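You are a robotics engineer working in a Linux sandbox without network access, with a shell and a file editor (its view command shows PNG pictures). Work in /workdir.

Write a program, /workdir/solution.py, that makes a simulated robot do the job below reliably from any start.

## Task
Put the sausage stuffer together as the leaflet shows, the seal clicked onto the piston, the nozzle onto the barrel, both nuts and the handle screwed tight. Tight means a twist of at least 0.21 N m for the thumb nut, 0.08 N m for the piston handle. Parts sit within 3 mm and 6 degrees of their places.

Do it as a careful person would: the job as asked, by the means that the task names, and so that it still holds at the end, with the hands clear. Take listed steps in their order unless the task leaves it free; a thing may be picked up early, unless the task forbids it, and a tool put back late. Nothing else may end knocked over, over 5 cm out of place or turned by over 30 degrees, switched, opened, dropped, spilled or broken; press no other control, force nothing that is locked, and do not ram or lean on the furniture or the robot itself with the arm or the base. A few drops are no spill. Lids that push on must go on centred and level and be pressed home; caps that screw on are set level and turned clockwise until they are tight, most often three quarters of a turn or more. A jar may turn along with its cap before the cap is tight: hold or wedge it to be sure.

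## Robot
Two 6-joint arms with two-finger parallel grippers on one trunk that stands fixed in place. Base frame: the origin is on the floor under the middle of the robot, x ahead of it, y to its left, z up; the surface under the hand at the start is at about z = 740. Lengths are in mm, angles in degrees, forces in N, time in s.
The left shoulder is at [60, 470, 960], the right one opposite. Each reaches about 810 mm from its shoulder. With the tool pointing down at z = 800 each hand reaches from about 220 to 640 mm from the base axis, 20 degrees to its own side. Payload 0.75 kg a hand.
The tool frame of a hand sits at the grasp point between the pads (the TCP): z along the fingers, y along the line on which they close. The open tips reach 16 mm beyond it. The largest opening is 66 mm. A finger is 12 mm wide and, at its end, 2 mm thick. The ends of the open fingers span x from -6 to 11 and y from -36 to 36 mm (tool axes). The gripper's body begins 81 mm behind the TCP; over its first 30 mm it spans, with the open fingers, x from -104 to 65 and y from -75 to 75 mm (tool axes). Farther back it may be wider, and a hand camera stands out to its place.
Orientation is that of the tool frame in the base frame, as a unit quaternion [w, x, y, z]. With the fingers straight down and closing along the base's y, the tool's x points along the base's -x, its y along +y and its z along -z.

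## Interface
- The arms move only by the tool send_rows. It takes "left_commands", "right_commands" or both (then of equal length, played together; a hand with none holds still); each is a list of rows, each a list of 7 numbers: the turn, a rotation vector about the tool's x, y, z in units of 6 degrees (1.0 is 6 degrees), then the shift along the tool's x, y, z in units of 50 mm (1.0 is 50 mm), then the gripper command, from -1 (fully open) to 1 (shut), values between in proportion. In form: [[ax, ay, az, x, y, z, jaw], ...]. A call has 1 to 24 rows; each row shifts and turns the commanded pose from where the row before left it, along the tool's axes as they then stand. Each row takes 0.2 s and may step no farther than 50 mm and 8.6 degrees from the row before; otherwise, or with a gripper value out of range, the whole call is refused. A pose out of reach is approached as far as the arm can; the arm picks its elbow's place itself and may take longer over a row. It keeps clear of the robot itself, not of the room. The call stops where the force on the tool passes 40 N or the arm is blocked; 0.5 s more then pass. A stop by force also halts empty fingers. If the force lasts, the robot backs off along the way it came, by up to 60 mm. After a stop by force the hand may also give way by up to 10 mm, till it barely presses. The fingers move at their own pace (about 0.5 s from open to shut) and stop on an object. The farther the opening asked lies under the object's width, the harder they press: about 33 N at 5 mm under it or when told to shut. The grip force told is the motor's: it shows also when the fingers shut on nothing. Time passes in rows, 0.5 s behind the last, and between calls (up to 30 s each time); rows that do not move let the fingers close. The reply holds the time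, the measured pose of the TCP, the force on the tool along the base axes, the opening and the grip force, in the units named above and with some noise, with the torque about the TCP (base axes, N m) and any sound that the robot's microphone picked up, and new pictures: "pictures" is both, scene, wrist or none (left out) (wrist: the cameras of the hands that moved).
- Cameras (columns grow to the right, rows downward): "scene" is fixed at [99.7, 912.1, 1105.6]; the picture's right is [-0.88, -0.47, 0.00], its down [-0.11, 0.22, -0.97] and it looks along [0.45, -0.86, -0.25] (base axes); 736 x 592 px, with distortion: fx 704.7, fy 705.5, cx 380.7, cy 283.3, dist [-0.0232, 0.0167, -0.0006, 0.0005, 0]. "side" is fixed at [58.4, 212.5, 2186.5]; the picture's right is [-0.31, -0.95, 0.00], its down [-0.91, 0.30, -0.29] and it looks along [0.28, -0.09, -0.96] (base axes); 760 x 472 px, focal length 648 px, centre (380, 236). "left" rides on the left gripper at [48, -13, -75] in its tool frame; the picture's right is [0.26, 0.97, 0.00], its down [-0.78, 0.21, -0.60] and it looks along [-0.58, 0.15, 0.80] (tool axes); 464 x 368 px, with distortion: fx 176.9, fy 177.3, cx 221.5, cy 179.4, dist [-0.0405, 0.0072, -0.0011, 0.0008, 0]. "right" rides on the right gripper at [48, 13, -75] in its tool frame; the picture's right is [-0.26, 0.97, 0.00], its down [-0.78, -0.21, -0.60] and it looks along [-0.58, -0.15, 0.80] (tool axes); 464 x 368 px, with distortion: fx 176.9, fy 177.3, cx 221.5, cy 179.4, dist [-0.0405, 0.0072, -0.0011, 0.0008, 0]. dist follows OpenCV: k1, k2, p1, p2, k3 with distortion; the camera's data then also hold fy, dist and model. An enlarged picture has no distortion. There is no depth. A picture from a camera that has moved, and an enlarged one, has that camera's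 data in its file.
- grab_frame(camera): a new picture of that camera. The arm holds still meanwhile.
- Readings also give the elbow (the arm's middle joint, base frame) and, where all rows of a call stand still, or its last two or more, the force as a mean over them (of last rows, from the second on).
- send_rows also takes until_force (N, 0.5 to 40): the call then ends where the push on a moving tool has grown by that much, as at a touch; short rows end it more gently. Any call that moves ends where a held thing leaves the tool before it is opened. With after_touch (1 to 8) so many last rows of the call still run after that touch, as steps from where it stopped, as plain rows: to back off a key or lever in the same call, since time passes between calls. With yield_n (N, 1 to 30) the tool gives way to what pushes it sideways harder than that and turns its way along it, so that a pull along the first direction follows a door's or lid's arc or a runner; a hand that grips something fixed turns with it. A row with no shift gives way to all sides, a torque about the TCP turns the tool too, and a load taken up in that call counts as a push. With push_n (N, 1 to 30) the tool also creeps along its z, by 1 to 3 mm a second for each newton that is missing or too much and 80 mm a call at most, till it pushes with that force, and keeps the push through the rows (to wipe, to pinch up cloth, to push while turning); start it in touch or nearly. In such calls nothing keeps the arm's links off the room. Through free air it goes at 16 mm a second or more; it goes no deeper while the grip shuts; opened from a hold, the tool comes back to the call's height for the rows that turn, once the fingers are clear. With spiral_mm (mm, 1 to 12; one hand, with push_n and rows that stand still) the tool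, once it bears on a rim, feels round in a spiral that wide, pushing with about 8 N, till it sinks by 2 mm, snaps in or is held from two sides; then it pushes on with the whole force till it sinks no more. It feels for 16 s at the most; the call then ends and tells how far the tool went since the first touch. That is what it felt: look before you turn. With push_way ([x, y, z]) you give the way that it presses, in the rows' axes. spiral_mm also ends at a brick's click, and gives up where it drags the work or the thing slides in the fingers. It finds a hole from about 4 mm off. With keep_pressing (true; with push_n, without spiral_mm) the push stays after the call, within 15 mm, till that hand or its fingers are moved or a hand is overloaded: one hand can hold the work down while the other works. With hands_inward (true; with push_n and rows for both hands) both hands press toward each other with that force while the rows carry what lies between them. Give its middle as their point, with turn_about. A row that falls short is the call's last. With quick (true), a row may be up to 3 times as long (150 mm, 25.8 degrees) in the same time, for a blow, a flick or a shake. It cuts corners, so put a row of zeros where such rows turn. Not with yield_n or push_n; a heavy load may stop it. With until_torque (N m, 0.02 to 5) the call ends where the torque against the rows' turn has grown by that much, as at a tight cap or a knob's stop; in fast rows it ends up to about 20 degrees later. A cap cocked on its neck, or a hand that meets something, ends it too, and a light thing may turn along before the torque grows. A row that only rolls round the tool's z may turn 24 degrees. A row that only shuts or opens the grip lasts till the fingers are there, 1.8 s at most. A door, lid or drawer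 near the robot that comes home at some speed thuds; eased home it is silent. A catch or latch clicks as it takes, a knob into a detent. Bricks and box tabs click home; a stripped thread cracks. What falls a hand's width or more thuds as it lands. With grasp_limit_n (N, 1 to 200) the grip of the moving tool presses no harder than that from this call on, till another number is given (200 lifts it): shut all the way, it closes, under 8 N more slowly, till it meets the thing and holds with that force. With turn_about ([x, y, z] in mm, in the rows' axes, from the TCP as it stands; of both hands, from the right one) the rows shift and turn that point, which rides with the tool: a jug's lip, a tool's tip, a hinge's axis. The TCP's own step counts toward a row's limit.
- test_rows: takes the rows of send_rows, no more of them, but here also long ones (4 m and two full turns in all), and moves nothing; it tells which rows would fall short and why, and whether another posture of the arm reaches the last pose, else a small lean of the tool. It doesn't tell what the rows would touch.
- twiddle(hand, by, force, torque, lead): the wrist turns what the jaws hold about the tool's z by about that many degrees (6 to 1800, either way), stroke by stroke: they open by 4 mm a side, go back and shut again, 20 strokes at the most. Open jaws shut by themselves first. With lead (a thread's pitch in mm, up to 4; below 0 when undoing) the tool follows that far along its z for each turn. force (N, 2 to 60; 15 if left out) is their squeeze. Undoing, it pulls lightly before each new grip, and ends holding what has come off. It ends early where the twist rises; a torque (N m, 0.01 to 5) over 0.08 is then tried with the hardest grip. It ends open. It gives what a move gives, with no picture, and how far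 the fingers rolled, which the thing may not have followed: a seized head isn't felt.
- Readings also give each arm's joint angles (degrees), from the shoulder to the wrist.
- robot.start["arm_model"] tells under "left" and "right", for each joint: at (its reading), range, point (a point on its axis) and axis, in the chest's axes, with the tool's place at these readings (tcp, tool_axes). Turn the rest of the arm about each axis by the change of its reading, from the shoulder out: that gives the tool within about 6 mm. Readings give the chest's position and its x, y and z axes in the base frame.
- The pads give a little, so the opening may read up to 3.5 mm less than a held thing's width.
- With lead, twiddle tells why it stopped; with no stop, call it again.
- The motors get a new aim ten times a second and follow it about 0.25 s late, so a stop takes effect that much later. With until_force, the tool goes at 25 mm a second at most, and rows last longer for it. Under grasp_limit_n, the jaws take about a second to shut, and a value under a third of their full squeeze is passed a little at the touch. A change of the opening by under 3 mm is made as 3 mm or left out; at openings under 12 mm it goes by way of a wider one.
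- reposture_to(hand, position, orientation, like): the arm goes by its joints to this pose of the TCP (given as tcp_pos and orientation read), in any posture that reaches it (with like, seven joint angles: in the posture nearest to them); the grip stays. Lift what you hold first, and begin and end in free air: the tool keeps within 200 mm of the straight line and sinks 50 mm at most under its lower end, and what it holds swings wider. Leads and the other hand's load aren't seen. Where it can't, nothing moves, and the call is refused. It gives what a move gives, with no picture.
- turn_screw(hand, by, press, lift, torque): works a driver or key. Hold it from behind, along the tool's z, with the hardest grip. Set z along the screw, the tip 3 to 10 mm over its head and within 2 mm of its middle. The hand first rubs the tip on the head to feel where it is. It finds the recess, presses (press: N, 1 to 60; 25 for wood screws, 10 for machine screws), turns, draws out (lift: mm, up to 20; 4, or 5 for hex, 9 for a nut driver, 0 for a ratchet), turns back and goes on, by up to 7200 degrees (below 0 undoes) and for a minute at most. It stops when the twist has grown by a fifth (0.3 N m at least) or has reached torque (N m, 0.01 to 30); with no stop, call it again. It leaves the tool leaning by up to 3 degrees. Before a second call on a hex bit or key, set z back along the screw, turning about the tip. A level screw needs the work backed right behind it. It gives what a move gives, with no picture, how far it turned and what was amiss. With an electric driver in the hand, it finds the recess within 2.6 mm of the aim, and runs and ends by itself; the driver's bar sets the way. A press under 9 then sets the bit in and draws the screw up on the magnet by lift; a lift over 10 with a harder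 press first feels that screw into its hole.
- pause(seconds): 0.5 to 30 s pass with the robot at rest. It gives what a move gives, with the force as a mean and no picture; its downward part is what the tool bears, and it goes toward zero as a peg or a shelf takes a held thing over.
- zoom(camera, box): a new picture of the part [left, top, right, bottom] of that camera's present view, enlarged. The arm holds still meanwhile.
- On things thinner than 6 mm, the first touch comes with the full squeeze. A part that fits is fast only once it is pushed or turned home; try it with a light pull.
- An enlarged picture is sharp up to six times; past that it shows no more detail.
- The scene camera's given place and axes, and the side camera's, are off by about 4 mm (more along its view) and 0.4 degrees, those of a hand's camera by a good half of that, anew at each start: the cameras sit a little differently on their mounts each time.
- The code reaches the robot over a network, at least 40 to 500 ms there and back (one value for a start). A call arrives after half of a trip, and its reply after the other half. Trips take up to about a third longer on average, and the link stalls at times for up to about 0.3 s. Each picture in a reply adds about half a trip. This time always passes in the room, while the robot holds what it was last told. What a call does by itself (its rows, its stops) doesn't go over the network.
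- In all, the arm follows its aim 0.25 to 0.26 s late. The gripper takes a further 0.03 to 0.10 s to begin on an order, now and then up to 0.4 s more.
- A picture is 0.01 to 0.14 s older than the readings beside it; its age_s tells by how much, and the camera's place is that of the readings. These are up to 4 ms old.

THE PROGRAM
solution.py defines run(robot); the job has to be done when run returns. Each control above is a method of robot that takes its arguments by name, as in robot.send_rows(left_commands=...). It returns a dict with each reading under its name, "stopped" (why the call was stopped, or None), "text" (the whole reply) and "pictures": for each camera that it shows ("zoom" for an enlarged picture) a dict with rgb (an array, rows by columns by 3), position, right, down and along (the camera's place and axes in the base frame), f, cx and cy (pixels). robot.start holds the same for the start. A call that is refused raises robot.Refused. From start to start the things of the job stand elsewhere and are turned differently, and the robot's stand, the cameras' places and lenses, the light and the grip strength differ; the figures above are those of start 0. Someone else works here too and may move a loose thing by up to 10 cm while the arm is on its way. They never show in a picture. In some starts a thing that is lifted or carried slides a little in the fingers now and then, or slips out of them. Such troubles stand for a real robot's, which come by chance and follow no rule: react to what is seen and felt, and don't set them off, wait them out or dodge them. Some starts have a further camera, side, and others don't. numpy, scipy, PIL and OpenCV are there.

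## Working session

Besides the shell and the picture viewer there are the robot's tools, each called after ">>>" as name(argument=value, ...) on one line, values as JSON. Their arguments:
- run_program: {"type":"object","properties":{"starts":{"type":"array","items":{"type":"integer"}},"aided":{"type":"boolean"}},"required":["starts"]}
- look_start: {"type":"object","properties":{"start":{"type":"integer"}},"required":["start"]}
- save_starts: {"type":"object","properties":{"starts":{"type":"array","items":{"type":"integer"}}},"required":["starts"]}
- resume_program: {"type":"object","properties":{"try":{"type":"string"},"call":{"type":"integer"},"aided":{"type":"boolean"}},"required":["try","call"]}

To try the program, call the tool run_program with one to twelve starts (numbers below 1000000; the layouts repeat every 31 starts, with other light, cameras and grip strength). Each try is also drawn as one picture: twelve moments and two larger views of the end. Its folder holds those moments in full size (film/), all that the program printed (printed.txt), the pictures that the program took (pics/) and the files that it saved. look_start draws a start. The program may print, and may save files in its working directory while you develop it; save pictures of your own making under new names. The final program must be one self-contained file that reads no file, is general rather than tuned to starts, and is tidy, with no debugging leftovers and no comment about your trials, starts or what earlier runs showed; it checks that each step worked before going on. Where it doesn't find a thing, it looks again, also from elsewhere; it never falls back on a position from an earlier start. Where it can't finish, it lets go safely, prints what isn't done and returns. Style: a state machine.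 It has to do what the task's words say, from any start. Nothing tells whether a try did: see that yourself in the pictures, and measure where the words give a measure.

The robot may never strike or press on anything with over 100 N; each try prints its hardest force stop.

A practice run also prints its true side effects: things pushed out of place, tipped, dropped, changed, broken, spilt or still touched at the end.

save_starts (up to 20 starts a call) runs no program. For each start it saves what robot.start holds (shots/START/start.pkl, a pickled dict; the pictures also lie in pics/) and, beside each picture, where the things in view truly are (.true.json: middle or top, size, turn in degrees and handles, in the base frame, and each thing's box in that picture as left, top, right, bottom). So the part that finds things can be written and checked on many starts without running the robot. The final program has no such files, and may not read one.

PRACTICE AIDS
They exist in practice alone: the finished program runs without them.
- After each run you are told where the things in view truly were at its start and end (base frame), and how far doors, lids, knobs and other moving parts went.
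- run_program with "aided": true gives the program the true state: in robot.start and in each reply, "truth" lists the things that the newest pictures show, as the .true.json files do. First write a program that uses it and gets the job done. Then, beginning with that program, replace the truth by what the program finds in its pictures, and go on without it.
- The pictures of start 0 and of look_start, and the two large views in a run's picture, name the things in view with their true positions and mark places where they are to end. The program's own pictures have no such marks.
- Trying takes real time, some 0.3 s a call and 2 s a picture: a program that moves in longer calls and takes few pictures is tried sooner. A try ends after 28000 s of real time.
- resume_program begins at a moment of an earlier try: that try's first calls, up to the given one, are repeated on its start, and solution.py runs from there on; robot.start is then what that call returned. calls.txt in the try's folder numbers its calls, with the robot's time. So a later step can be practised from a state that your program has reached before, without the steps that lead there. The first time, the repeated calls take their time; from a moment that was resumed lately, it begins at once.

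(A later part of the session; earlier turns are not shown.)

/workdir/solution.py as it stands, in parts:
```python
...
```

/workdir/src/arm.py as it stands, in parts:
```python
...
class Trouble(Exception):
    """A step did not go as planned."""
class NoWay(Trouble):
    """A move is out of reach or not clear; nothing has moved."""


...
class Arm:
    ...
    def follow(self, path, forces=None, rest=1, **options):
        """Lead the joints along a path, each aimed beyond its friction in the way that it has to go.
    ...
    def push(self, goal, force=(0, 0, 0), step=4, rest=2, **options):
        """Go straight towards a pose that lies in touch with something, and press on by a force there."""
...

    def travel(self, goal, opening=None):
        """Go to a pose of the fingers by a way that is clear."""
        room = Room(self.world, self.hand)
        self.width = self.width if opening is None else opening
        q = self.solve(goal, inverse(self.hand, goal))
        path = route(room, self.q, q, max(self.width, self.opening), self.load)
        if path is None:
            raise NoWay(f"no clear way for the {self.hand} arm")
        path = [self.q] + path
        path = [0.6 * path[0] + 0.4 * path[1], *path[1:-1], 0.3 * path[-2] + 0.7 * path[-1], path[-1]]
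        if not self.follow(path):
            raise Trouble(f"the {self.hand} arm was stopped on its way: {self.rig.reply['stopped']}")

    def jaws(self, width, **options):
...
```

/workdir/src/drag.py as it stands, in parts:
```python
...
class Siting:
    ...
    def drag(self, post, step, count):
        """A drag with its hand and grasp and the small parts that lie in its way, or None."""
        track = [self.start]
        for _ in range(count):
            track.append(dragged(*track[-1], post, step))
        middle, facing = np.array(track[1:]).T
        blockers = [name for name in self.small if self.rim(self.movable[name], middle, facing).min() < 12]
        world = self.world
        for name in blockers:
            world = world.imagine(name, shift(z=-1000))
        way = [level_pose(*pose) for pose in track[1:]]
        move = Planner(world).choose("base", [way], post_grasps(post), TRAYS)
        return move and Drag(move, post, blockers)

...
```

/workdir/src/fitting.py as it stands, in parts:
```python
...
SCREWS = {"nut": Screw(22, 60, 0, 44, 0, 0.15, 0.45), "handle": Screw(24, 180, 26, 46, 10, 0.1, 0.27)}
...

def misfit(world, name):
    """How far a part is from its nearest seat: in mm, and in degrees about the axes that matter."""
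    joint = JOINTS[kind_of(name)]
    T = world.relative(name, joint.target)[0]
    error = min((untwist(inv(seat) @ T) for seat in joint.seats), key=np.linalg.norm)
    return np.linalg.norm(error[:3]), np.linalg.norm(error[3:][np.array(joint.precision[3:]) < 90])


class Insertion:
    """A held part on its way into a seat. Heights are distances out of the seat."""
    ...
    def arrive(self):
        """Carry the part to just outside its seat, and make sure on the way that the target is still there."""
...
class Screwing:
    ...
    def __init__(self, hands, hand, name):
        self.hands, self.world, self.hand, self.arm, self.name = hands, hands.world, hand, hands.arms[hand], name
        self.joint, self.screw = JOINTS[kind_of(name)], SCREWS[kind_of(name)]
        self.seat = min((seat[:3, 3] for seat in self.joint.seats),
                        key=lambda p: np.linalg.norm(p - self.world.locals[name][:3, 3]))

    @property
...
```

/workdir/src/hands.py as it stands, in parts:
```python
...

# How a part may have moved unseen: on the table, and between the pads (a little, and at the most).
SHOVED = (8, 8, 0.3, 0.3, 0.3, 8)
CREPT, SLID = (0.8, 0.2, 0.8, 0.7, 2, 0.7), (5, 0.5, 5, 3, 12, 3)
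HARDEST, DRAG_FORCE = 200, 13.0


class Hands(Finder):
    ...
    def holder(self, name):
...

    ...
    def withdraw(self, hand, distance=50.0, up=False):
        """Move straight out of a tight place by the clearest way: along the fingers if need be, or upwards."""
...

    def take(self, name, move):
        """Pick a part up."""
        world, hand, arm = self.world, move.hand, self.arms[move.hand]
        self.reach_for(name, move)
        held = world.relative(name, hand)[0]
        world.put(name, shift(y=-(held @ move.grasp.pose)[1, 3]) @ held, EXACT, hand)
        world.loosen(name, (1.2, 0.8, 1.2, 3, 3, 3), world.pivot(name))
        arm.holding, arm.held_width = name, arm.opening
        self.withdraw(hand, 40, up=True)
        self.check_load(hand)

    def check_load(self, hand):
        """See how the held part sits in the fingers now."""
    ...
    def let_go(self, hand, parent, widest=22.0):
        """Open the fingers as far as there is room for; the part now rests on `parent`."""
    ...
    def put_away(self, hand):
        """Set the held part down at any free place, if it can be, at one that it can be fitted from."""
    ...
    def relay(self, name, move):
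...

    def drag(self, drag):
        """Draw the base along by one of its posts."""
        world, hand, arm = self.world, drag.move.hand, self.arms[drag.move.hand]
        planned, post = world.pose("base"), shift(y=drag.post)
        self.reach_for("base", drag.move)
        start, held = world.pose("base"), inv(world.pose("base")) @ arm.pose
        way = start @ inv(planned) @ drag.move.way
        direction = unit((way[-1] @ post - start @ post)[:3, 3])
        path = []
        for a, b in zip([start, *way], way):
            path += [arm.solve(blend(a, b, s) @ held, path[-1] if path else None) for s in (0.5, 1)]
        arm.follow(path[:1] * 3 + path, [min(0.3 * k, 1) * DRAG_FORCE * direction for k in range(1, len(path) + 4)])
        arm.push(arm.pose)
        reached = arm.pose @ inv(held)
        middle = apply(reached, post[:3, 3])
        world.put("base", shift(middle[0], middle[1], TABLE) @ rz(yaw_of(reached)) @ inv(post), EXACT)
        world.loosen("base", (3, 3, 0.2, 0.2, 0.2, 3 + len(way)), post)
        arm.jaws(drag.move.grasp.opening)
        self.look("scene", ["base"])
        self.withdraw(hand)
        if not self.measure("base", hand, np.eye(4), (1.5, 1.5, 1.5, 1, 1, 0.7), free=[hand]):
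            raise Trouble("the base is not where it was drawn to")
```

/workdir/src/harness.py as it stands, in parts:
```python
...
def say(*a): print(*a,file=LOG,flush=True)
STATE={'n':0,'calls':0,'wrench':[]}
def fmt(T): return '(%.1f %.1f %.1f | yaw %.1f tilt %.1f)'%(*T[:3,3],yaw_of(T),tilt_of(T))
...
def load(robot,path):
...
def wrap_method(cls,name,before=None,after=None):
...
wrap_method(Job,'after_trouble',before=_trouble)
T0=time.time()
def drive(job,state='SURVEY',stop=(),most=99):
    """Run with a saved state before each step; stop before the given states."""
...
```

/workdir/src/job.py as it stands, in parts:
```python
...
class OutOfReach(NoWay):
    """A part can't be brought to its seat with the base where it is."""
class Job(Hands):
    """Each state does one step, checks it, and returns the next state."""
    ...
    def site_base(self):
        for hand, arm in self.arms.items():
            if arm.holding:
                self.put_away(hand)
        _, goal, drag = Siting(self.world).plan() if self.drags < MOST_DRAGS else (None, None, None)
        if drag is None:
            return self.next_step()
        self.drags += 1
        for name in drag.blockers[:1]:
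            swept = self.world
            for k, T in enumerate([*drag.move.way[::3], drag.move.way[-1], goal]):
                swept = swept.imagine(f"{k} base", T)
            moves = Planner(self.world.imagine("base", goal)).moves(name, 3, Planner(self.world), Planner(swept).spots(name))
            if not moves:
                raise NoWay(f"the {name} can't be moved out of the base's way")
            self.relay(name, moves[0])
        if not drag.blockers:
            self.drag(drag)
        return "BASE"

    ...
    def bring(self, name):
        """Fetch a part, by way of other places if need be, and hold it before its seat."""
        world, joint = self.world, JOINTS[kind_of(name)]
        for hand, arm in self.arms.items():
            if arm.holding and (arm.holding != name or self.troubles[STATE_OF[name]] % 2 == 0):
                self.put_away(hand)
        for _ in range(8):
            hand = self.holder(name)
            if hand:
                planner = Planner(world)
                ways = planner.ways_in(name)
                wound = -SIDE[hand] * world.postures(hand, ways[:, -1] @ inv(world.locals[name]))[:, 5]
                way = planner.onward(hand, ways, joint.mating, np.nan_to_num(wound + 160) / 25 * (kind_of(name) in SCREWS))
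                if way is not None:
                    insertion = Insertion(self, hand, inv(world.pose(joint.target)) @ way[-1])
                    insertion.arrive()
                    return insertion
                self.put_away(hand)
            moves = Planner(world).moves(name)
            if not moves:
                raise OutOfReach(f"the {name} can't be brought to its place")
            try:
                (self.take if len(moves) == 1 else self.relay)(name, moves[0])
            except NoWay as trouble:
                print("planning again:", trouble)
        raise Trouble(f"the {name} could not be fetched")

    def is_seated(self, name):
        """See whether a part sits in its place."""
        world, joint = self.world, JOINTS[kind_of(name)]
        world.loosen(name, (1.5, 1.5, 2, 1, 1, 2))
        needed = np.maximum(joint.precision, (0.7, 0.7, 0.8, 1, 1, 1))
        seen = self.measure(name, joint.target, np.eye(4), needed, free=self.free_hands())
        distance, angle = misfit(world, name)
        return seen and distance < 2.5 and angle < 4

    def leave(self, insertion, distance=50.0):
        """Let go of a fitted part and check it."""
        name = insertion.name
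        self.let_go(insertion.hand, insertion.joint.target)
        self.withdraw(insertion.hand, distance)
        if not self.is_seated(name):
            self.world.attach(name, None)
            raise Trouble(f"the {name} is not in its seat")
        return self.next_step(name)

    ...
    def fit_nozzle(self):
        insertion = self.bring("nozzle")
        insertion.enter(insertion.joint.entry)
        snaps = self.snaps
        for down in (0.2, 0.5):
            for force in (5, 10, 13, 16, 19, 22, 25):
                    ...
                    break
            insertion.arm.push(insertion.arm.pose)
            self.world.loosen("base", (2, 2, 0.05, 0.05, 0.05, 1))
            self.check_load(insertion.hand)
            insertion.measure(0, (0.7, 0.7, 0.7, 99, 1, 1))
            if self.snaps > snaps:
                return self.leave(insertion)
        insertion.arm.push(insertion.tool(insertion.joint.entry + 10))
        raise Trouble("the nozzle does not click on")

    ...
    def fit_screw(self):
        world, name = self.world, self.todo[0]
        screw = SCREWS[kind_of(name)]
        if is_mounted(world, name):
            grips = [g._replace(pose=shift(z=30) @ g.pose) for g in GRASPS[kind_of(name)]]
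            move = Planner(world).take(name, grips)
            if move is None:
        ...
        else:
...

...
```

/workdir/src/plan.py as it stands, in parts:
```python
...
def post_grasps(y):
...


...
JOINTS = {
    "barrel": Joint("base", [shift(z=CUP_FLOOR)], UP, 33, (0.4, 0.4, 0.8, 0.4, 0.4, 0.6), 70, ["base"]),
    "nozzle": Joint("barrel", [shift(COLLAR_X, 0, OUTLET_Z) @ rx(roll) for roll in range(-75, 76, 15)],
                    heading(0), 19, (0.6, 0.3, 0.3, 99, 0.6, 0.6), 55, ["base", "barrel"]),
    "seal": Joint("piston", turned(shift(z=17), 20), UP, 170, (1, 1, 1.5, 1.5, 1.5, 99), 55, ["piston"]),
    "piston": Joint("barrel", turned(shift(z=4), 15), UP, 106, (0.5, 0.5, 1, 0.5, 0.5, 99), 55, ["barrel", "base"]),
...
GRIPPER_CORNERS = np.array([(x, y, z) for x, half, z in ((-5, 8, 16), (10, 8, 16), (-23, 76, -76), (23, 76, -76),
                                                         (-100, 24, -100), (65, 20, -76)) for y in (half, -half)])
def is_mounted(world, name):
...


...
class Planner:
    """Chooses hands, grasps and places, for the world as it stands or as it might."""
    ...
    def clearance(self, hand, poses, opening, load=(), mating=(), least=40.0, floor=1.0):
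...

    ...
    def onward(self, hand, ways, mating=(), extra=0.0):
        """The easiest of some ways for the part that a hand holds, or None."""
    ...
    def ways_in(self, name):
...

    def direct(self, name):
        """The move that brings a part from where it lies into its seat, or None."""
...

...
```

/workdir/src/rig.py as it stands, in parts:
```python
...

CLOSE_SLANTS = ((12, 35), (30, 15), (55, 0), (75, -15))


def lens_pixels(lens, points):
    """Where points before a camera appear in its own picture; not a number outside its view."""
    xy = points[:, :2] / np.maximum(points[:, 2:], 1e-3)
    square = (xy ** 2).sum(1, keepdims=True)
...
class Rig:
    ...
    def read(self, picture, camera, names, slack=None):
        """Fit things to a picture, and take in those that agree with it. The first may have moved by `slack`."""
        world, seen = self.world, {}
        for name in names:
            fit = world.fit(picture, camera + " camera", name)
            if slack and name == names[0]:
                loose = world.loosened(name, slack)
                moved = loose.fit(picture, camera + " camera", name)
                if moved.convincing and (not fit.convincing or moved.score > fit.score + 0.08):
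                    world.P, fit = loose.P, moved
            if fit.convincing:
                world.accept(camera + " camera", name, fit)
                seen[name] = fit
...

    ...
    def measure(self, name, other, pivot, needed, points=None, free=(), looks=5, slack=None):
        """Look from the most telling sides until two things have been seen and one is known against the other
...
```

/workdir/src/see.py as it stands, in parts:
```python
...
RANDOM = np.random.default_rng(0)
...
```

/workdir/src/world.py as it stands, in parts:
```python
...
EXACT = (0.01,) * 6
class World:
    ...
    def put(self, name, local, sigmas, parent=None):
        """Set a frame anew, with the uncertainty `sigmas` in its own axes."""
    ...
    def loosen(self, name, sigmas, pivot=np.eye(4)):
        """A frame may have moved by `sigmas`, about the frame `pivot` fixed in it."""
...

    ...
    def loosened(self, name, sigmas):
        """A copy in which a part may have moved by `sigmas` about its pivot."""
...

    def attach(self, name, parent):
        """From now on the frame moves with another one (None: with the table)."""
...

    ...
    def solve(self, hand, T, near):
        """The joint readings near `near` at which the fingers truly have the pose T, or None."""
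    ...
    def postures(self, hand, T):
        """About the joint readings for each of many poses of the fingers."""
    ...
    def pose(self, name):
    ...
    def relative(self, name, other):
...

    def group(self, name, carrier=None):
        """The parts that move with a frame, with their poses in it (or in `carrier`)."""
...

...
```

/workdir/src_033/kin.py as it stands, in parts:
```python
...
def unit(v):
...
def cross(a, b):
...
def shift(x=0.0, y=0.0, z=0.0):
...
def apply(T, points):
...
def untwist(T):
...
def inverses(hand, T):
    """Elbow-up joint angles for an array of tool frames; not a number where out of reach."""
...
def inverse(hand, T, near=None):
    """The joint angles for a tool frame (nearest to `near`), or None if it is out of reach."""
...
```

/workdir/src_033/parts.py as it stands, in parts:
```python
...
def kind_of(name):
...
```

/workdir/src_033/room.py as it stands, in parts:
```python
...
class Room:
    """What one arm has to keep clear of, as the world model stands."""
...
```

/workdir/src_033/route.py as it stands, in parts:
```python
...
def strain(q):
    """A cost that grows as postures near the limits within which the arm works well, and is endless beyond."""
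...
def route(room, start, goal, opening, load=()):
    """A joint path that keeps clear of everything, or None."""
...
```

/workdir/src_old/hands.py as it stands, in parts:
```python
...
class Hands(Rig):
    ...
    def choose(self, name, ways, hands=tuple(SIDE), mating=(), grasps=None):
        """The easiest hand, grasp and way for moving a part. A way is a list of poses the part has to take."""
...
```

```bash
cd /workdir && head -c 1200 k1.py; grep -l -i "stiff" *.py runs/*/solution.py src_old/* | head; grep -h "STIFFNESS =" src_old/* src_033/*.py; python3 - <<'E'
import pickle,numpy as np
np.set_printoptions(precision=2,suppress=True,linewidth=200)
d=pickle.load(open('/workdir/runs/037_start0/k.pkl','rb'))
for l,t,q,F,f,m in d[:30]: print(l,t,t-np.radians(l)*[81,294,223,56,91,20])
E
```

```text
import sys; sys.path.insert(0,'/workdir/src')
import os; os.chdir('/tmp/off')
from harness import *
job,st=pickle.load(open(sys.argv[1],'rb'))
for h,q,lag,F,M,sag,fr in st['wrench'][int(sys.argv[2]):]:
    J=jacobian(h,q); tau=np.degrees(J[:3].T)@F/1000+J[3:].T@M
    print(h[0],np.round(q).astype(int),'lag',lag,'tau',-tau)
t16.py
src_old/arm.py
STIFFNESS = np.array([88.0, 220.0, 120.0, 56.0, 60.0, 20.0])
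STIFFNESS = np.array([88.0, 220.0, 120.0, 56.0, 60.0, 20.0])
[-1.4   0.03  0.58  0.32  0.31 -0.17] [-1.76  0.95  1.7   0.42  0.92 -0.02] [ 0.21  0.78 -0.55  0.1   0.42  0.04]
[0.46 0.22 1.13 0.68 0.03 0.02] [ 0.73  2.98  3.53  1.04 -0.04 -0.07] [ 0.08  1.85 -0.88  0.38 -0.1  -0.08]
[-0.05  0.18  0.59  0.51  0.15 -0.07] [-0.03  1.39  1.96  0.61  0.32  0.02] [ 0.04  0.47 -0.33  0.11  0.08  0.04]
[-0.38 -0.11  0.1  -0.63 -0.02  0.48] [-0.19 -0.82 -0.7  -0.38 -0.02 -0.09] [ 0.34 -0.26 -1.11  0.24  0.02 -0.26]
[ 1.03  0.4   0.76 -0.09 -0.72  0.41] [ 1.56  3.09  1.58  0.44 -1.1  -0.12] [ 0.11  1.05 -1.39  0.52  0.04 -0.26]
[-0.74  0.22  0.17  0.13 -0.06 -0.29] [-1.16  1.59  0.37 -0.07 -0.12 -0.06] [-0.11  0.47 -0.28 -0.19 -0.02  0.04]
[ 1.15  0.19  0.32  0.35 -0.71 -0.22] [ 1.6   2.17  1.76  0.57 -0.74 -0.05] [-0.02  1.2   0.52  0.23  0.39  0.03]
[-1.11  0.01  0.68  0.53  0.95 -0.25] [-1.95  1.13  2.47  0.6   1.13 -0.02] [-0.37  1.09 -0.16  0.08 -0.38  0.07]
[ 5.23  0.29 -0.32  1.03 -2.18 -0.72] [ 7.21  2.33 -0.39  0.32 -3.27  0.04] [-0.18  0.83  0.85 -0.69  0.2   0.29]
[ 0.24  0.14  0.48  0.15 -0.12  0.07] [ 0.49  1.51  1.55  0.35 -0.18 -0.14] [ 0.15  0.76 -0.31  0.2   0.01 -0.16]
[-1.2  -0.1  -1.04 -0.83 -0.4  -0.09] [-1.22 -0.82 -3.73 -1.19 -0.94  0.04] [ 0.48 -0.3   0.32 -0.38 -0.31  0.07]
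[-3.07 -0.26 -0.28 -0.61  1.05 -0.13] [-4.13 -1.26 -0.94 -0.66  1.35 -0.11] [ 0.21  0.05  0.13 -0.06 -0.32 -0.07]
[ 2.46 -0.08 -0.65 -0.73 -1.37  0.13] [ 4.07 -0.23 -3.66 -0.75 -2.59  0.11] [ 0.59  0.2  -1.13 -0.04 -0.42  0.06]
[ 1.29  0.26 -0.22 -0.58 -1.07  0.16] [ 2.    1.68 -2.18 -0.54 -2.04 -0.02] [ 0.17  0.36 -1.32  0.04 -0.34 -0.07]
[ 1.19  0.08 -0.21 -0.6  -0.78  0.16] [ 1.71  1.68 -1.68 -0.58 -1.9  -0.15] [ 0.03  1.28 -0.85  0.01 -0.66 -0.2 ]
[-0.16  0.31  0.55  0.04 -0.35 -0.07] [-0.18  2.19  0.95  0.32 -0.38 -0.03] [ 0.05  0.61 -1.17  0.28  0.18 -0.01]
[-1.68  0.05  0.62 -0.13  0.59 -0.02] [-2.56  0.87  1.75  0.2   1.17 -0.12] [-0.18  0.63 -0.66  0.33  0.24 -0.11]
[ 0.13  0.59  1.1   0.95  0.02 -0.37] [-0.08  3.13  3.89  1.02  0.42 -0.13] [-0.27  0.11 -0.41  0.09  0.39  0.  ]
[ 0.16 -0.53 -0.94 -1.25 -0.58  0.18] [ 0.7  -3.13 -3.74 -1.06 -0.61  0.09] [ 0.48 -0.4  -0.07  0.16  0.31  0.03]
[ 1.43  0.1  -0.44 -0.24 -1.09 -0.4 ] [ 2.05  0.62 -2.1  -0.56 -1.69  0.04] [ 0.03  0.1  -0.37 -0.33  0.05  0.18]
[-0.34  0.62  0.57  1.1  -0.08 -0.73] [-0.66  4.11  2.63  0.59 -0.41 -0.16] [-0.17  0.91  0.4  -0.49 -0.28  0.09]
[ 1.06  0.51  0.84  0.89 -0.45 -0.14] [ 1.48  2.82  2.69  0.83 -0.54 -0.06] [-0.01  0.18 -0.57 -0.04  0.17 -0.01]
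[-1.08  0.95  1.23  0.97  0.15 -0.03] [-1.2   4.81  4.85  1.31  0.31 -0.15] [ 0.32 -0.07  0.08  0.36  0.07 -0.14]
[-1.63  0.46  0.97  0.72  0.78 -0.03] [-2.25  2.96  4.3   1.07  1.25 -0.16] [ 0.05  0.59  0.52  0.36  0.01 -0.15]
[0.1  0.27 0.89 0.45 0.14 0.19] [ 0.45  1.75  3.79  1.12  0.72 -0.06] [ 0.31  0.39  0.33  0.68  0.5  -0.13]
[-0.63  0.64  0.27  0.12 -0.46  0.07] [-0.21  1.89  1.19  0.38 -0.2   0.04] [ 0.68 -1.41  0.13  0.27  0.52  0.02]
[ 0.58 -0.28 -0.24 -0.38 -0.49 -0.11] [ 0.99 -1.41 -1.58 -0.5  -0.32 -0.06] [ 0.16  0.01 -0.64 -0.13  0.47 -0.02]
[ 1.63  0.41 -0.39 -0.34 -1.45  0.01] [ 2.72  1.51 -1.76 -0.34 -2.14  0.01] [ 0.41 -0.57 -0.23 -0.01  0.16  0.  ]
[-1.75  0.43  0.66  0.13  0.43 -0.2 ] [-2.39  2.41  2.71  0.55  0.85 -0.14] [ 0.09  0.18  0.14  0.43  0.17 -0.07]
[-0.49  0.04  0.34  0.06  0.24 -0.23] [-0.44  0.24  1.65  0.31  0.7  -0.18] [ 0.25  0.03  0.32  0.26  0.31 -0.1 ]grep: src_old/__pycache__: Is a directory
grep: src_old/__pycache__: Is a directory
```

```bash
cd /workdir && cat > t17.py <<'E'
import sys; sys.path.insert(0,'/workdir/src')
import os; os.makedirs('/tmp/off',exist_ok=True); os.chdir('/tmp/off')
from harness import *
job,st=pickle.load(open('/workdir/runs/035_start0/state_301.pkl','rb')); W=job.world
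a=job.arms['right']; print(a.q,a.holding,W.errors['right'][:12],fmt(a.pose))
ways=Planner(W).ways_in('bridge')
for w in ways:
    T=w[0]@inv(W.locals['bridge']); print(fmt(T),W.postures('right',T),inverse('right',T),W.solve('right',T,a.q))
print(fmt(W.locals['bridge']))
E
python3 t17.py; awk '/REACH bridge/,/TROUBLE/' runs/035_start0/log.txt | cut -c1-200
```

```text
[ 47.03  47.98  31.3   12.49 103.04  93.56] bridge [-0.53  0.15 -0.24  1.94 -1.03 -0.45  0.01  0.01 -0.03 -0.   -0.02 -0.01] (407.6 -38.1 979.4 | yaw 136.1 tilt 165.9)
(402.8 -37.7 988.7 | yaw -44.1 tilt 167.0) [ 57.15  42.49  39.42 -14.92  97.28 -80.96] [ 56.22  42.44  39.5  -12.95  95.98 -81.76] [ 57.2   42.59  39.36 -14.99  97.28 -80.93]
(401.5 -33.5 988.7 | yaw 135.9 tilt 167.1) [48.5  nan  nan  nan  nan  nan] None None
(-7.4 0.8 24.8 | yaw -90.9 tilt 167.1)
 REACH bridge right cost 1.8 lean 15 (416.7 -332.7 743.8 | yaw 2.6 tilt 0.2) to (402.2 -35.9 890.0 | yaw -133.4 tilt 0.1) call 284
  pic 127 right f=286: bridge 1.03 n175 s1.0 w1 -0.0 0.2 -1.3 0.0 0.0 0.0
  pic 128 right f=222: bridge 1.05 n186 s1.3 w1 0.1 0.1 -1.3 0.1 0.1 -0.0
  pic 129 right f=229: bridge 1.05 n211 s0.9 w1 -0.0 0.1 -0.7 0.0 0.0 -0.0
  gripped tool (416.8 -333.6 763.5 | yaw -87.3 tilt 164.9) open 33.7 F [1.7 1.4 0.6] M [-0.08  0.07  0.03] call 295
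  pic 130 right f=186: bridge 1.08 n188 s0.7 w6 0.1 0.3 -0.3 0.1 1.2 -0.1
  pic 131 right f=185: bridge 0.96 n175 s1.5 w11 -0.7 -0.5 -5.9 -2.8 2.9 0.1
  pic 132 scene f=2264: base 0.82 n759 s2.7 w1 -0.0 0.0 -0.3 -0.0 -0.0 0.4
TROUBLE BRIDGE NoWay("the right arm can't reach") call 301
```

```bash
cd /workdir && cat > t17.py <<'E'
import sys; sys.path.insert(0,'/workdir/src')
import os; os.makedirs('/tmp/off',exist_ok=True); os.chdir('/tmp/off')
from harness import *
job,st=pickle.load(open('/workdir/runs/035_start0/state_284.pkl','rb')); W=job.world
P=Planner(W); m=P.direct('bridge'); print(m.cost,m.hand,fmt(m.grasp.pose),m.grasp.cost)
for w in P.ways_in('bridge'):
    T=w@m.grasp.pose; q=W.postures('right',T); print(np.round(q),strain(q))
    load=[('bridge',inv(m.grasp.pose))]
    print([P.rooms['right'].clearance(a,41,load,['base','piston','table'],t) for a,t in zip(q,T)])
print(np.round(W.postures('right',W.pose('bridge')@m.grasp.pose)))
E
python3 t17.py
```

```text
1.7650582557485084 right (0.0 -1.2 19.4 | yaw -90.0 tilt 165.0) 0.36
[[ 58.  50.  27. -17. 107. -83.]
 [ 58.  47.  46. -17.  91. -78.]] [ inf 0.12]
[24.875654220581055, 12.35019588470459]
[[47. 45. 37. 13. 99. 93.]
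 [47. 44. 52. 13. 85. 89.]] [1.41 0.1 ]
[24.875654220581055, 12.35019588470459]
[ 29.  31. 109. -20.  49. -50.]
```

```bash
cd /workdir && sed -n 1,209p src/see.py | sed -n '/^class Fit/,$p'
```

```text
class Fit:
    """The pose before the camera that fits a group of meshes to a picture's edges, given a prior."""

    def __init__(self, picture, group, T0, covariance, screens=()):
        prior, T = np.linalg.inv(covariance), search(picture, group, T0, covariance, screens)
        self.information, self.gradient = np.zeros((6, 6)), np.zeros(6)
        self.score, self.count, self.spread = 0.0, 0, 0.0
        for step, sigma in enumerate((1.5, 1.2, 1.0, 0.7, 0.5, 0.5)):
            if step % 3 == 0:
                outline = Outline(picture, group, T, screens)
            if len(outline) < 12:
                break
            offset, weight, J = outline.match(T, sigma)
            known, d = untwist(inv(T0) @ T), np.zeros(6)
            for _ in range(4):
                w = weight / (1 + ((offset - J @ d) / (1.2 * sigma)) ** 2) ** 2 / (2.5 * sigma) ** 2
                H, g = J.T @ (w[:, None] * J), J.T @ (w * offset)
                d = np.linalg.solve(H + prior, g - prior @ known)
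            T = T @ twist(d)
            self.information, self.gradient = H, g - H @ d
        else:
            self.score, self.count = float(outline.scores(T, T[None], 0)[0]), len(outline)
            self.spread = math.sqrt(np.trace(J.T @ J @ covariance) / len(J))
        self.pose = T
        known = untwist(inv(T0) @ T)
        self.surprise = math.sqrt(known @ prior @ known)

    @property
    def convincing(self):
        """The wider the search was (`spread`, in pixels), the better the edges have to agree."""
        return (self.count >= 20 and self.surprise < 6 and self.score > 0.4 + 0.01 * min(self.spread, 15)
                and self.score * math.sqrt(self.count) > 2 + 1.2 * math.log1p(self.spread))
```

```bash
cd /workdir && cp -r src src_035 && python3 - <<'E'
import re
def sub(path,old,new,count=1):
    s=open(path).read(); assert s.count(old)>=1,(path,old); open(path,'w').write(s.replace(old,new,count))
sub('src/arm.py','STIFFNESS = np.array([88.0, 220.0, 120.0, 56.0, 60.0, 20.0])','STIFFNESS = np.array([84.0, 260.0, 185.0, 56.0, 80.0, 20.0])')
sub('src/arm.py','''        room = Room(self.world, self.hand)
        self.width = self.width if opening is None else opening
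        q = self.solve(goal, inverse(self.hand, goal))
        path = route(room, self.q, q, max(self.width, self.opening), self.load)
        if path is None:
            raise NoWay(f"no clear way for the {self.hand} arm")
        path = [self.q] + path
        path = [0.6 * path[0] + 0.4 * path[1], *path[1:-1], 0.3 * path[-2] + 0.7 * path[-1], path[-1]]
        if not self.follow(path):
            raise Trouble(f"the {self.hand} arm was stopped on its way: {self.rig.reply['stopped']}")
''','''        room, near = Room(self.world, self.hand), self.world.postures(self.hand, goal)
        self.width = self.width if opening is None else opening
        q = self.solve(goal, None if np.isnan(near).any() else near)
        for _ in range(3):
            path = route(room, self.q, q, max(self.width, self.opening), self.load)
            if path is None:
                break
            path = [self.q] + path
            if self.follow([0.6 * path[0] + 0.4 * path[1], *path[1:-1], 0.3 * path[-2] + 0.7 * path[-1], path[-1]]):
                return
            if self.rig.reply["stopped"]:
                raise Trouble(f"the {self.hand} arm was stopped on its way: {self.rig.reply['stopped']}")
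        raise NoWay(f"no clear way for the {self.hand} arm")
''')
sub('src/arm.py','"""A move is out of reach or not clear; nothing has moved."""','"""A move is out of reach or not clear."""')
sub('src/world.py','''    def group(self, name, carrier=None):''','''    def footing(self, name):
        """The part at the bottom of the stack that a part is in; None if a hand holds it."""
        if name not in self.parts:
            return None
        return name if self.parents[name] is None else self.footing(self.parents[name])

    def group(self, name, carrier=None):''')
sub('src/rig.py','''        """Fit things to a picture, and take in those that agree with it. The first may have moved by `slack`."""
        world, seen = self.world, {}
        for name in names:
            fit = world.fit(picture, camera + " camera", name)
            if slack and name == names[0]:
                loose = world.loosened(name, slack)
                moved = loose.fit(picture, camera + " camera", name)
                if moved.convincing and (not fit.convincing or moved.score > fit.score + 0.08):
                    world.P, fit = loose.P, moved
            if fit.convincing:
''','''        """Fit things to a picture, and take in those that agree with it. The first may have moved by `slack`,
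        and any that fits poorly may have been nudged."""
        world, seen = self.world, {}

        def refit(moving, sigmas, least):
            loose = world.loosened(moving, sigmas)
            other = loose.fit(picture, camera + " camera", name)
            if not other.convincing or other.score < least:
                return fit
            world.P = loose.P
            return other

        for name in names:
            fit = world.fit(picture, camera + " camera", name)
            if slack and name == names[0]:
                fit = refit(name, slack, (fit.score + 0.08) * fit.convincing)
            if fit.score < 0.65 and world.footing(name):
                fit = refit(world.footing(name), NUDGED, max(fit.score + 0.15, 0.68))
            if fit.convincing:
''')
sub('src/rig.py','''

CLOSE_SLANTS = ((12, 35), (30, 15), (55, 0), (75, -15))
''','''
CLOSE_SLANTS = ((12, 35), (30, 15), (55, 0), (75, -15))
# How a part may have moved unseen, a little and at the most: on the table, and between the pads.
NUDGED, SHOVED = (3, 3, 0.2, 0.2, 0.2, 2), (8, 8, 0.3, 0.3, 0.3, 8)
CREPT, SLID = (0.8, 0.2, 0.8, 0.7, 2, 0.7), (5, 0.5, 5, 3, 12, 3)
''')
sub('src/hands.py','''# How a part may have moved unseen: on the table, and between the pads (a little, and at the most).
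SHOVED = (8, 8, 0.3, 0.3, 0.3, 8)
CREPT, SLID = (0.8, 0.2, 0.8, 0.7, 2, 0.7), (5, 0.5, 5, 3, 12, 3)
HARDEST, DRAG_FORCE = 200, 13.0
''','''HARDEST, DRAG_FORCE, DRAG_LIFT = 200, 12.0, 4.0
''')
sub('src/hands.py','''    def take(self, name, move):
        """Pick a part up."""''','''    def take(self, name, move, lift=40):
        """Pick a part up."""''')
sub('src/hands.py','''        self.withdraw(hand, 40, up=True)
        self.check_load(hand)''','''        if lift:
            self.withdraw(hand, lift, up=True)
        self.check_load(hand)''')
sub('src/hands.py','''        direction = unit((way[-1] @ post - start @ post)[:3, 3])
''','''        pull = DRAG_FORCE * unit((way[-1] @ post - start @ post)[:3, 3]) + DRAG_LIFT * UP
''')
sub('src/hands.py','min(0.3 * k, 1) * DRAG_FORCE * direction for','min(0.3 * k, 1) * pull for')
sub('src/drag.py','''        move = Planner(world).choose("base", [way], post_grasps(post), TRAYS)
''','''        aim = shift(step.real * 4, step.imag * 4) @ way[-1]
        grasps = [g._replace(cost=RANDOM.uniform(0, 1)) for g in post_grasps(post)
                  if apply(aim @ g.pose, GRIPPER_CORNERS)[:, 0].min() > 195]
        move = Planner(world).choose("base", [way], grasps, TRAYS)
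''')
sub('src/fitting.py','''def misfit(world, name):
    """How far a part is from its nearest seat: in mm, and in degrees about the axes that matter."""
    joint = JOINTS[kind_of(name)]
    T = world.relative(name, joint.target)[0]
    error = min((untwist(inv(seat) @ T) for seat in joint.seats), key=np.linalg.norm)
    return np.linalg.norm(error[:3]), np.linalg.norm(error[3:][np.array(joint.precision[3:]) < 90])
''','''def nearest_seat(world, name):
    T = world.relative(name, JOINTS[kind_of(name)].target)[0]
    return min(JOINTS[kind_of(name)].seats, key=lambda seat: np.linalg.norm(untwist(inv(seat) @ T)))


def misfit(world, name):
    """How far a part is out of its nearest seat and beside it (mm), and how much askew (degrees)."""
    joint, seat = JOINTS[kind_of(name)], nearest_seat(world, name)
    T = world.relative(name, joint.target)[0]
    off, askew = (T - seat)[:3, 3], untwist(inv(seat) @ T)[3:][np.array(joint.precision[3:]) < 90]
    return off @ joint.out, np.linalg.norm(cross(off, joint.out)), np.linalg.norm(askew)


def is_within(world, name, distance):
    """Whether a part is in line with its seat, and no farther out of it than that."""
    out, beside, askew = misfit(world, name)
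    return -6 < out < distance and beside < 6 and askew < 7
''')
sub('src/fitting.py','''        self.seat = min((seat[:3, 3] for seat in self.joint.seats),
                        key=lambda p: np.linalg.norm(p - self.world.locals[name][:3, 3]))
''','''        self.seat = nearest_seat(self.world, name)[:3, 3]
''')
sub('src/job.py','''            hand = self.holder(name)
            if hand:
                planner = Planner(world)
                ways = planner.ways_in(name)
                wound = -SIDE[hand] * world.postures(hand, ways[:, -1] @ inv(world.locals[name]))[:, 5]
                way = planner.onward(hand, ways, joint.mating, np.nan_to_num(wound + 160) / 25 * (kind_of(name) in SCREWS))
                if way is not None:
                    insertion = Insertion(self, hand, inv(world.pose(joint.target)) @ way[-1])
                    insertion.arrive()
                    return insertion
                self.put_away(hand)
            moves = Planner(world).moves(name)
            if not moves:
                raise OutOfReach(f"the {name} can't be brought to its place")
            try:
                (self.take if len(moves) == 1 else self.relay)(name, moves[0])
            except NoWay as trouble:
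                print("planning again:", trouble)
        raise Trouble(f"the {name} could not be fetched")
''','''            try:
                insertion = self.carry_on(name) if self.holder(name) else self.fetch(name)
            except OutOfReach:
                raise
            except NoWay as trouble:
                print("planning again:", trouble)
                continue
            if insertion:
                return insertion
        raise Trouble(f"the {name} could not be fetched")

    def fetch(self, name):
        """Make the first move with a part. If it sits part way in its seat, it is only taken hold of."""
        world, moves = self.world, Planner(self.world).moves(name)
        if not moves:
            raise OutOfReach(f"the {name} can't be brought to its place")
        if len(moves) > 1:
            return self.relay(name, moves[0])
        if not is_within(world, name, JOINTS[kind_of(name)].entry):
            return self.take(name, moves[0])
        self.take(name, moves[0], 0)
        return Insertion(self, moves[0].hand, nearest_seat(world, name))

    def carry_on(self, name):
        """Carry a held part to its seat, or put it down if the hand can't take it there."""
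        world, hand, joint, planner = self.world, self.holder(name), JOINTS[kind_of(name)], Planner(self.world)
        ways = planner.ways_in(name)
        wound = -SIDE[hand] * world.postures(hand, ways[:, -1] @ inv(world.locals[name]))[:, 5]
        way = planner.onward(hand, ways, joint.mating, np.nan_to_num(wound + 160) / 25 * (kind_of(name) in SCREWS))
        if way is None:
            return self.put_away(hand)
        insertion = Insertion(self, hand, inv(world.pose(joint.target)) @ way[-1])
        insertion.arrive()
        return insertion
''')
sub('src/job.py','''        world, joint = self.world, JOINTS[kind_of(name)]
        for hand, arm in self.arms.items():
            if arm.holding and (''','''        for hand, arm in self.arms.items():
            if arm.holding and (''')
sub('src/job.py','''        distance, angle = misfit(world, name)
        return seen and distance < 2.5 and angle < 4
''','''        return seen and is_within(world, name, 2.5)
''')
sub('src/job.py','''        name = insertion.name
        self.let_go(insertion.hand, insertion.joint.target)
        self.withdraw(insertion.hand, distance)
        if not self.is_seated(name):
            self.world.attach(name, None)
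''','''        world, name = self.world, insertion.name
        self.let_go(insertion.hand, insertion.joint.target)
        self.withdraw(insertion.hand, distance)
        world.put(name, insertion.seat, EXACT, insertion.joint.target)
        world.loosen("base", 0.5 * np.array(NUDGED))
        if not (self.is_seated(name) or self.is_seated(name)):
            world.attach(name, None)
''')
sub('src/job.py','''            insertion.arm.push(insertion.arm.pose)
            self.world.loosen("base", (2, 2, 0.05, 0.05, 0.05, 1))
            self.check_load(insertion.hand)
            insertion.measure(0, (0.7, 0.7, 0.7, 99, 1, 1))
            if self.snaps > snaps:
                return self.leave(insertion)
''','''            insertion.arm.push(insertion.arm.pose)
            if self.snaps > snaps:
                return self.leave(insertion)
            self.world.loosen("base", NUDGED)
            self.check_load(insertion.hand)
            insertion.measure(0, (0.7, 0.7, 0.7, 99, 1, 1))
''')
sub('src/job.py','''        if is_mounted(world, name):
            grips =''','''        if is_within(world, name, JOINTS[kind_of(name)].entry + 2):
            world.attach(name, JOINTS[kind_of(name)].target)
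            grips =''')
sub('src/job.py','''        distance, angle = misfit(world, name)
        if distance > 2.5 or angle > 5:
''','''        if not is_within(world, name, 2.5):
''')
sub('src/job.py','''        if is_within(world, name, JOINTS[kind_of(name)].entry + 2):''','''        if not self.holder(name) and is_within(world, name, JOINTS[kind_of(name)].entry + 2):''')
s=open('src/harness.py').read()
s=s.replace("T0=time.time()\ndef drive","""def _played(s,r,aims,**k):
    if 'mean force' in s.rig.reply['text'] and not s.rig.reply['stopped']: STATE['wrench'].append((s.hand,s.q,s.lag-s.sag,s.force,s.torque))
    if 'out of reach' in s.rig.reply['text']: say('   SHORT q',np.round(s.q),'aims',[np.round(inverses(s.hand,a)) for a in aims[::max(1,len(aims)//8)]])
wrap_method(Arm,'play',after=_played)
T0=time.time()
def drive""")
open('src/harness.py','w').write(s)
E
cat > solution.py <<'E'
import sys; sys.path.insert(0,'/workdir/src')
from harness import *
def run(robot):
    job=Job(robot); drive(job,most=2)
E
cd /tmp/off && python3 -c "
import sys; sys.path.insert(0,'/workdir/src')
import harness"
```

```text
(no output)
```

>>> run_program(starts=[0,2,1,4])

```text
start 0: the program ran to its end; ended at 1146 s after 788 calls; force stops 0; side effects: none; picture: runs/038_start0/film.png
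truly, at the start (base frame, mm): stuffer base middle [444.0, -3.0, 826.0], turned 101.0 degrees; stuffer barrel middle [538.0, 398.0, 799.0], turned -94.0 degrees; stuffer piston middle [511.0, -388.0, 836.0], turned -87.0 degrees; guide bridge middle [409.0, -332.0, 751.0], turned -87.0 degrees; sausage nozzle middle [408.0, 272.0, 764.0], turned -94.0 degrees; piston seal middle [492.0, -255.0, 750.0], turned -122.0 degrees; thumb nut middle [444.0, 362.0, 754.0], turned -37.0 degrees; thumb nut middle [316.0, -336.0, 754.0], turned 141.0 degrees; piston handle middle [302.0, -153.0, 755.0], turned 72.0 degrees; parts tray middle [424.0, -331.0, 745.0], turned -87.0 degrees; parts tray middle [471.0, 343.0, 752.0], turned -94.0 degrees; oregano shaker middle [695.0, -251.0, 786.0], turned -90.0 degrees
truly, at the end (base frame, mm): stuffer base middle [398.0, -35.0, 826.0], turned 134.0 degrees; stuffer barrel middle [410.0, -24.0, 814.0], turned 134.0 degrees; stuffer piston middle [398.0, -35.0, 855.0], turned -129.0 degrees; guide bridge middle [398.0, -36.0, 897.0], turned 134.0 degrees; sausage nozzle middle [473.0, 38.0, 781.0], turned 134.0 degrees; piston seal middle [398.0, -35.0, 777.0], turned 174.0 degrees; thumb nut middle [346.0, 19.0, 914.0], turned 65.0 degrees; thumb nut middle [450.0, -90.0, 914.0], turned -132.0 degrees; piston handle middle [398.0, -35.0, 955.0], turned -165.0 degrees; parts tray middle [424.0, -331.0, 745.0], turned -87.0 degrees; parts tray middle [471.0, 343.0, 752.0], turned -94.0 degrees; fennel shaker middle [695.0, -327.0, 786.0], turned -90.0 degrees; parmesan shaker middle [695.0, -403.0, 786.0], turned -90.0 degrees; oregano shaker middle [695.0, -251.0, 786.0], turned -90.0 degrees
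SURVEY
BASE
BASE
BARREL
NOZZLE
SEAL
PISTON
BRIDGE
NUT
NUT
HANDLE
trouble: the handle is not where it was
RECOVER
HANDLE
trouble: the handle is not on its stud
RECOVER
trouble: not found: handle
RECOVER
not done: handle

start 2: the program ran to its end; ended at 287 s after 187 calls; force stops 0; side effects: sp seal is still touched; picture: runs/038_start2/film.png
truly, at the start (base frame, mm): stuffer base middle [434.0, -30.0, 826.0], turned -78.0 degrees; stuffer barrel middle [403.0, 366.0, 799.0], turned -91.0 degrees; stuffer piston middle [404.0, -450.0, 836.0], turned -90.0 degrees; guide bridge middle [304.0, -389.0, 751.0], turned -90.0 degrees; sausage nozzle middle [278.0, 234.0, 764.0], turned -91.0 degrees; piston seal middle [386.0, -308.0, 750.0], turned -141.0 degrees; thumb nut middle [235.0, 353.0, 754.0], turned -106.0 degrees; thumb nut middle [245.0, -439.0, 754.0], turned -101.0 degrees; piston handle middle [299.0, -187.0, 755.0], turned -100.0 degrees; parts tray middle [319.0, -389.0, 745.0], turned -90.0 degrees; parts tray middle [338.0, 308.0, 752.0], turned -91.0 degrees; oregano shaker middle [595.0, -301.0, 786.0], turned -90.0 degrees; checked napkin middle [661.0, -99.0, 764.0], its own corners [[566.0, -113.0, 741.0], [617.0, -16.0, 740.0], [700.0, -29.0, 741.0], [688.0, -230.0, 743.0]], 24% lying open; fennel shaker middle [595.0, -377.0, 786.0], turned -90.0 degrees
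truly, at the end (base frame, mm): stuffer base middle [390.0, -32.0, 826.0], turned -50.0 degrees; stuffer barrel middle [378.0, -42.0, 814.0], turned -50.0 degrees; stuffer piston middle [404.0, -450.0, 836.0], turned -90.0 degrees; guide bridge middle [304.0, -389.0, 751.0], turned -90.0 degrees; sausage nozzle middle [310.0, -100.0, 781.0], turned -50.0 degrees; piston seal middle [404.0, -450.0, 947.0], turned -155.0 degrees; thumb nut middle [235.0, 354.0, 754.0], turned -106.0 degrees; thumb nut middle [245.0, -439.0, 754.0], turned -101.0 degrees; piston handle middle [299.0, -187.0, 755.0], turned -100.0 degrees; parmesan shaker middle [595.0, -453.0, 786.0], turned -90.0 degrees; fennel shaker middle [595.0, -377.0, 786.0], turned -90.0 degrees; parts tray middle [319.0, -389.0, 745.0], turned -90.0 degrees; chili shaker middle [595.0, -529.0, 786.0], turned -90.0 degrees; parts tray middle [595.0, -415.0, 745.0], turned -90.0 degrees; oregano shaker middle [595.0, -301.0, 786.0], turned -90.0 degrees; parts tray middle [338.0, 308.0, 752.0], turned -91.0 degrees
SURVEY
BASE
BASE
BARREL
planning again: no clear way for the left arm
planning again: no clear way for the left arm
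planning again: no clear way for the left arm
planning again: no clear way for the left arm
planning again: no clear way for the left arm
planning again: no clear way for the left arm
planning again: no clear way for the left arm
planning again: no clear way for the left arm
trouble: the barrel could not be fetched
RECOVER
BASE
BARREL
NOZZLE
SEAL
planning again: no clear way for the right arm
planning again: no clear way for the right arm
planning again: no clear way for the right arm
planning again: no clear way for the right arm
planning again: no clear way for the right arm
planning again: no clear way for the right arm
planning again: no clear way for the right arm
planning again: no clear way for the right arm
trouble: the seal could not be fetched
RECOVER
SEAL
trouble: the seal and the piston can't be seen together
RECOVER
not done: seal, piston, bridge, first nut, second nut, handle

start 1: the program ran to its end; ended at 1065 s after 738 calls; force stops 0; side effects: none; picture: runs/038_start1/film.png
truly, at the start (base frame, mm): stuffer base middle [452.0, 14.0, 826.0], turned 113.0 degrees; stuffer barrel middle [491.0, 368.0, 799.0], turned -92.0 degrees; stuffer piston middle [538.0, -381.0, 836.0], turned -78.0 degrees; guide bridge middle [454.0, -372.0, 751.0], turned 94.0 degrees; sausage nozzle middle [365.0, 237.0, 764.0], turned -92.0 degrees; piston seal middle [513.0, -263.0, 750.0], turned -78.0 degrees; thumb nut middle [295.0, 340.0, 754.0], turned 41.0 degrees; thumb nut middle [372.0, -300.0, 754.0], turned -78.0 degrees; piston handle middle [346.0, -382.0, 759.0], turned -14.0 degrees; parts tray middle [426.0, 310.0, 752.0], turned -92.0 degrees; parts tray middle [442.0, -340.0, 745.0], turned -78.0 degrees
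truly, at the end (base frame, mm): stuffer base middle [381.0, -32.0, 826.0], turned 133.0 degrees; stuffer barrel middle [394.0, -21.0, 814.0], turned 132.0 degrees; stuffer piston middle [382.0, -32.0, 855.0], turned -138.0 degrees; guide bridge middle [382.0, -32.0, 897.0], turned -47.0 degrees; sausage nozzle middle [459.0, 39.0, 781.0], turned 132.0 degrees; piston seal middle [382.0, -32.0, 777.0], turned 0.0 degrees; thumb nut middle [330.0, 22.0, 914.0], turned 108.0 degrees; thumb nut middle [432.0, -87.0, 914.0], turned 51.0 degrees; piston handle middle [382.0, -32.0, 953.0], turned 112.0 degrees; parts tray middle [426.0, 310.0, 752.0], turned -92.0 degrees; parts tray middle [442.0, -340.0, 745.0], turned -78.0 degrees; oregano shaker middle [695.0, -251.0, 786.0], turned -90.0 degrees
SURVEY
BASE
BASE
BASE
BARREL
NOZZLE
SEAL
PISTON
BRIDGE
NUT
NUT
HANDLE
trouble: the handle is not where it was
RECOVER
HANDLE
trouble: the handle is not on its stud
RECOVER
HANDLE
trouble: the handle can't be reached on its stud
BASE
not done: handle

start 4: the program ran to its end; ended at 376 s after 268 calls; force stops 0; side effects: sp nozzle is still touched; picture: runs/038_start4/film.png
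truly, at the start (base frame, mm): stuffer base middle [515.0, 10.0, 826.0], turned -90.0 degrees; stuffer barrel middle [505.0, 384.0, 799.0], turned -98.0 degrees; stuffer piston middle [495.0, -401.0, 836.0], turned -90.0 degrees; guide bridge middle [338.0, -357.0, 751.0], turned -105.0 degrees; sausage nozzle middle [366.0, 267.0, 764.0], turned -98.0 degrees; piston seal middle [527.0, -264.0, 750.0], turned -91.0 degrees; thumb nut middle [340.0, 322.0, 754.0], turned 103.0 degrees; thumb nut middle [510.0, -197.0, 754.0], turned 172.0 degrees; piston handle middle [293.0, -130.0, 755.0], turned 118.0 degrees; parts tray middle [434.0, 333.0, 752.0], turned -98.0 degrees; parts tray middle [441.0, -322.0, 745.0], turned -91.0 degrees; oregano shaker middle [695.0, -251.0, 786.0], turned -90.0 degrees
truly, at the end (base frame, mm): stuffer base middle [370.0, -16.0, 826.0], turned -65.0 degrees; stuffer barrel middle [355.0, -23.0, 814.0], turned -65.0 degrees; stuffer piston middle [495.0, -401.0, 836.0], turned -90.0 degrees; guide bridge middle [338.0, -357.0, 751.0], turned -105.0 degrees; sausage nozzle middle [244.0, -76.0, 890.0], turned -65.0 degrees; piston seal middle [527.0, -264.0, 750.0], turned -91.0 degrees; thumb nut middle [340.0, 322.0, 754.0], turned 103.0 degrees; thumb nut middle [510.0, -197.0, 754.0], turned 172.0 degrees; piston handle middle [293.0, -130.0, 755.0], turned 118.0 degrees; parts tray middle [441.0, -322.0, 745.0], turned -91.0 degrees
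SURVEY
BASE
BASE
trouble: no clear way for the right arm
RECOVER
BASE
BASE
BASE
BASE
BASE
BASE
BARREL
NOZZLE
planning again: no clear way for the left arm
planning again: no clear way for the left arm
planning again: no clear way for the left arm
planning again: no clear way for the left arm
planning again: no clear way for the left arm
planning again: no clear way for the left arm
planning again: no clear way for the left arm
trouble: the nozzle could not be fetched
RECOVER
NOZZLE
planning again: no clear way for the left arm
planning again: no clear way for the left arm
planning again: no clear way for the left arm
planning again: no clear way for the left arm
planning again: no clear way for the left arm
planning again: no clear way for the left arm
planning again: no clear way for the left arm
planning again: no clear way for the left arm
trouble: the nozzle could not be fetched
RECOVER
not done: nozzle, seal, piston, bridge, first nut, second nut, handle
```

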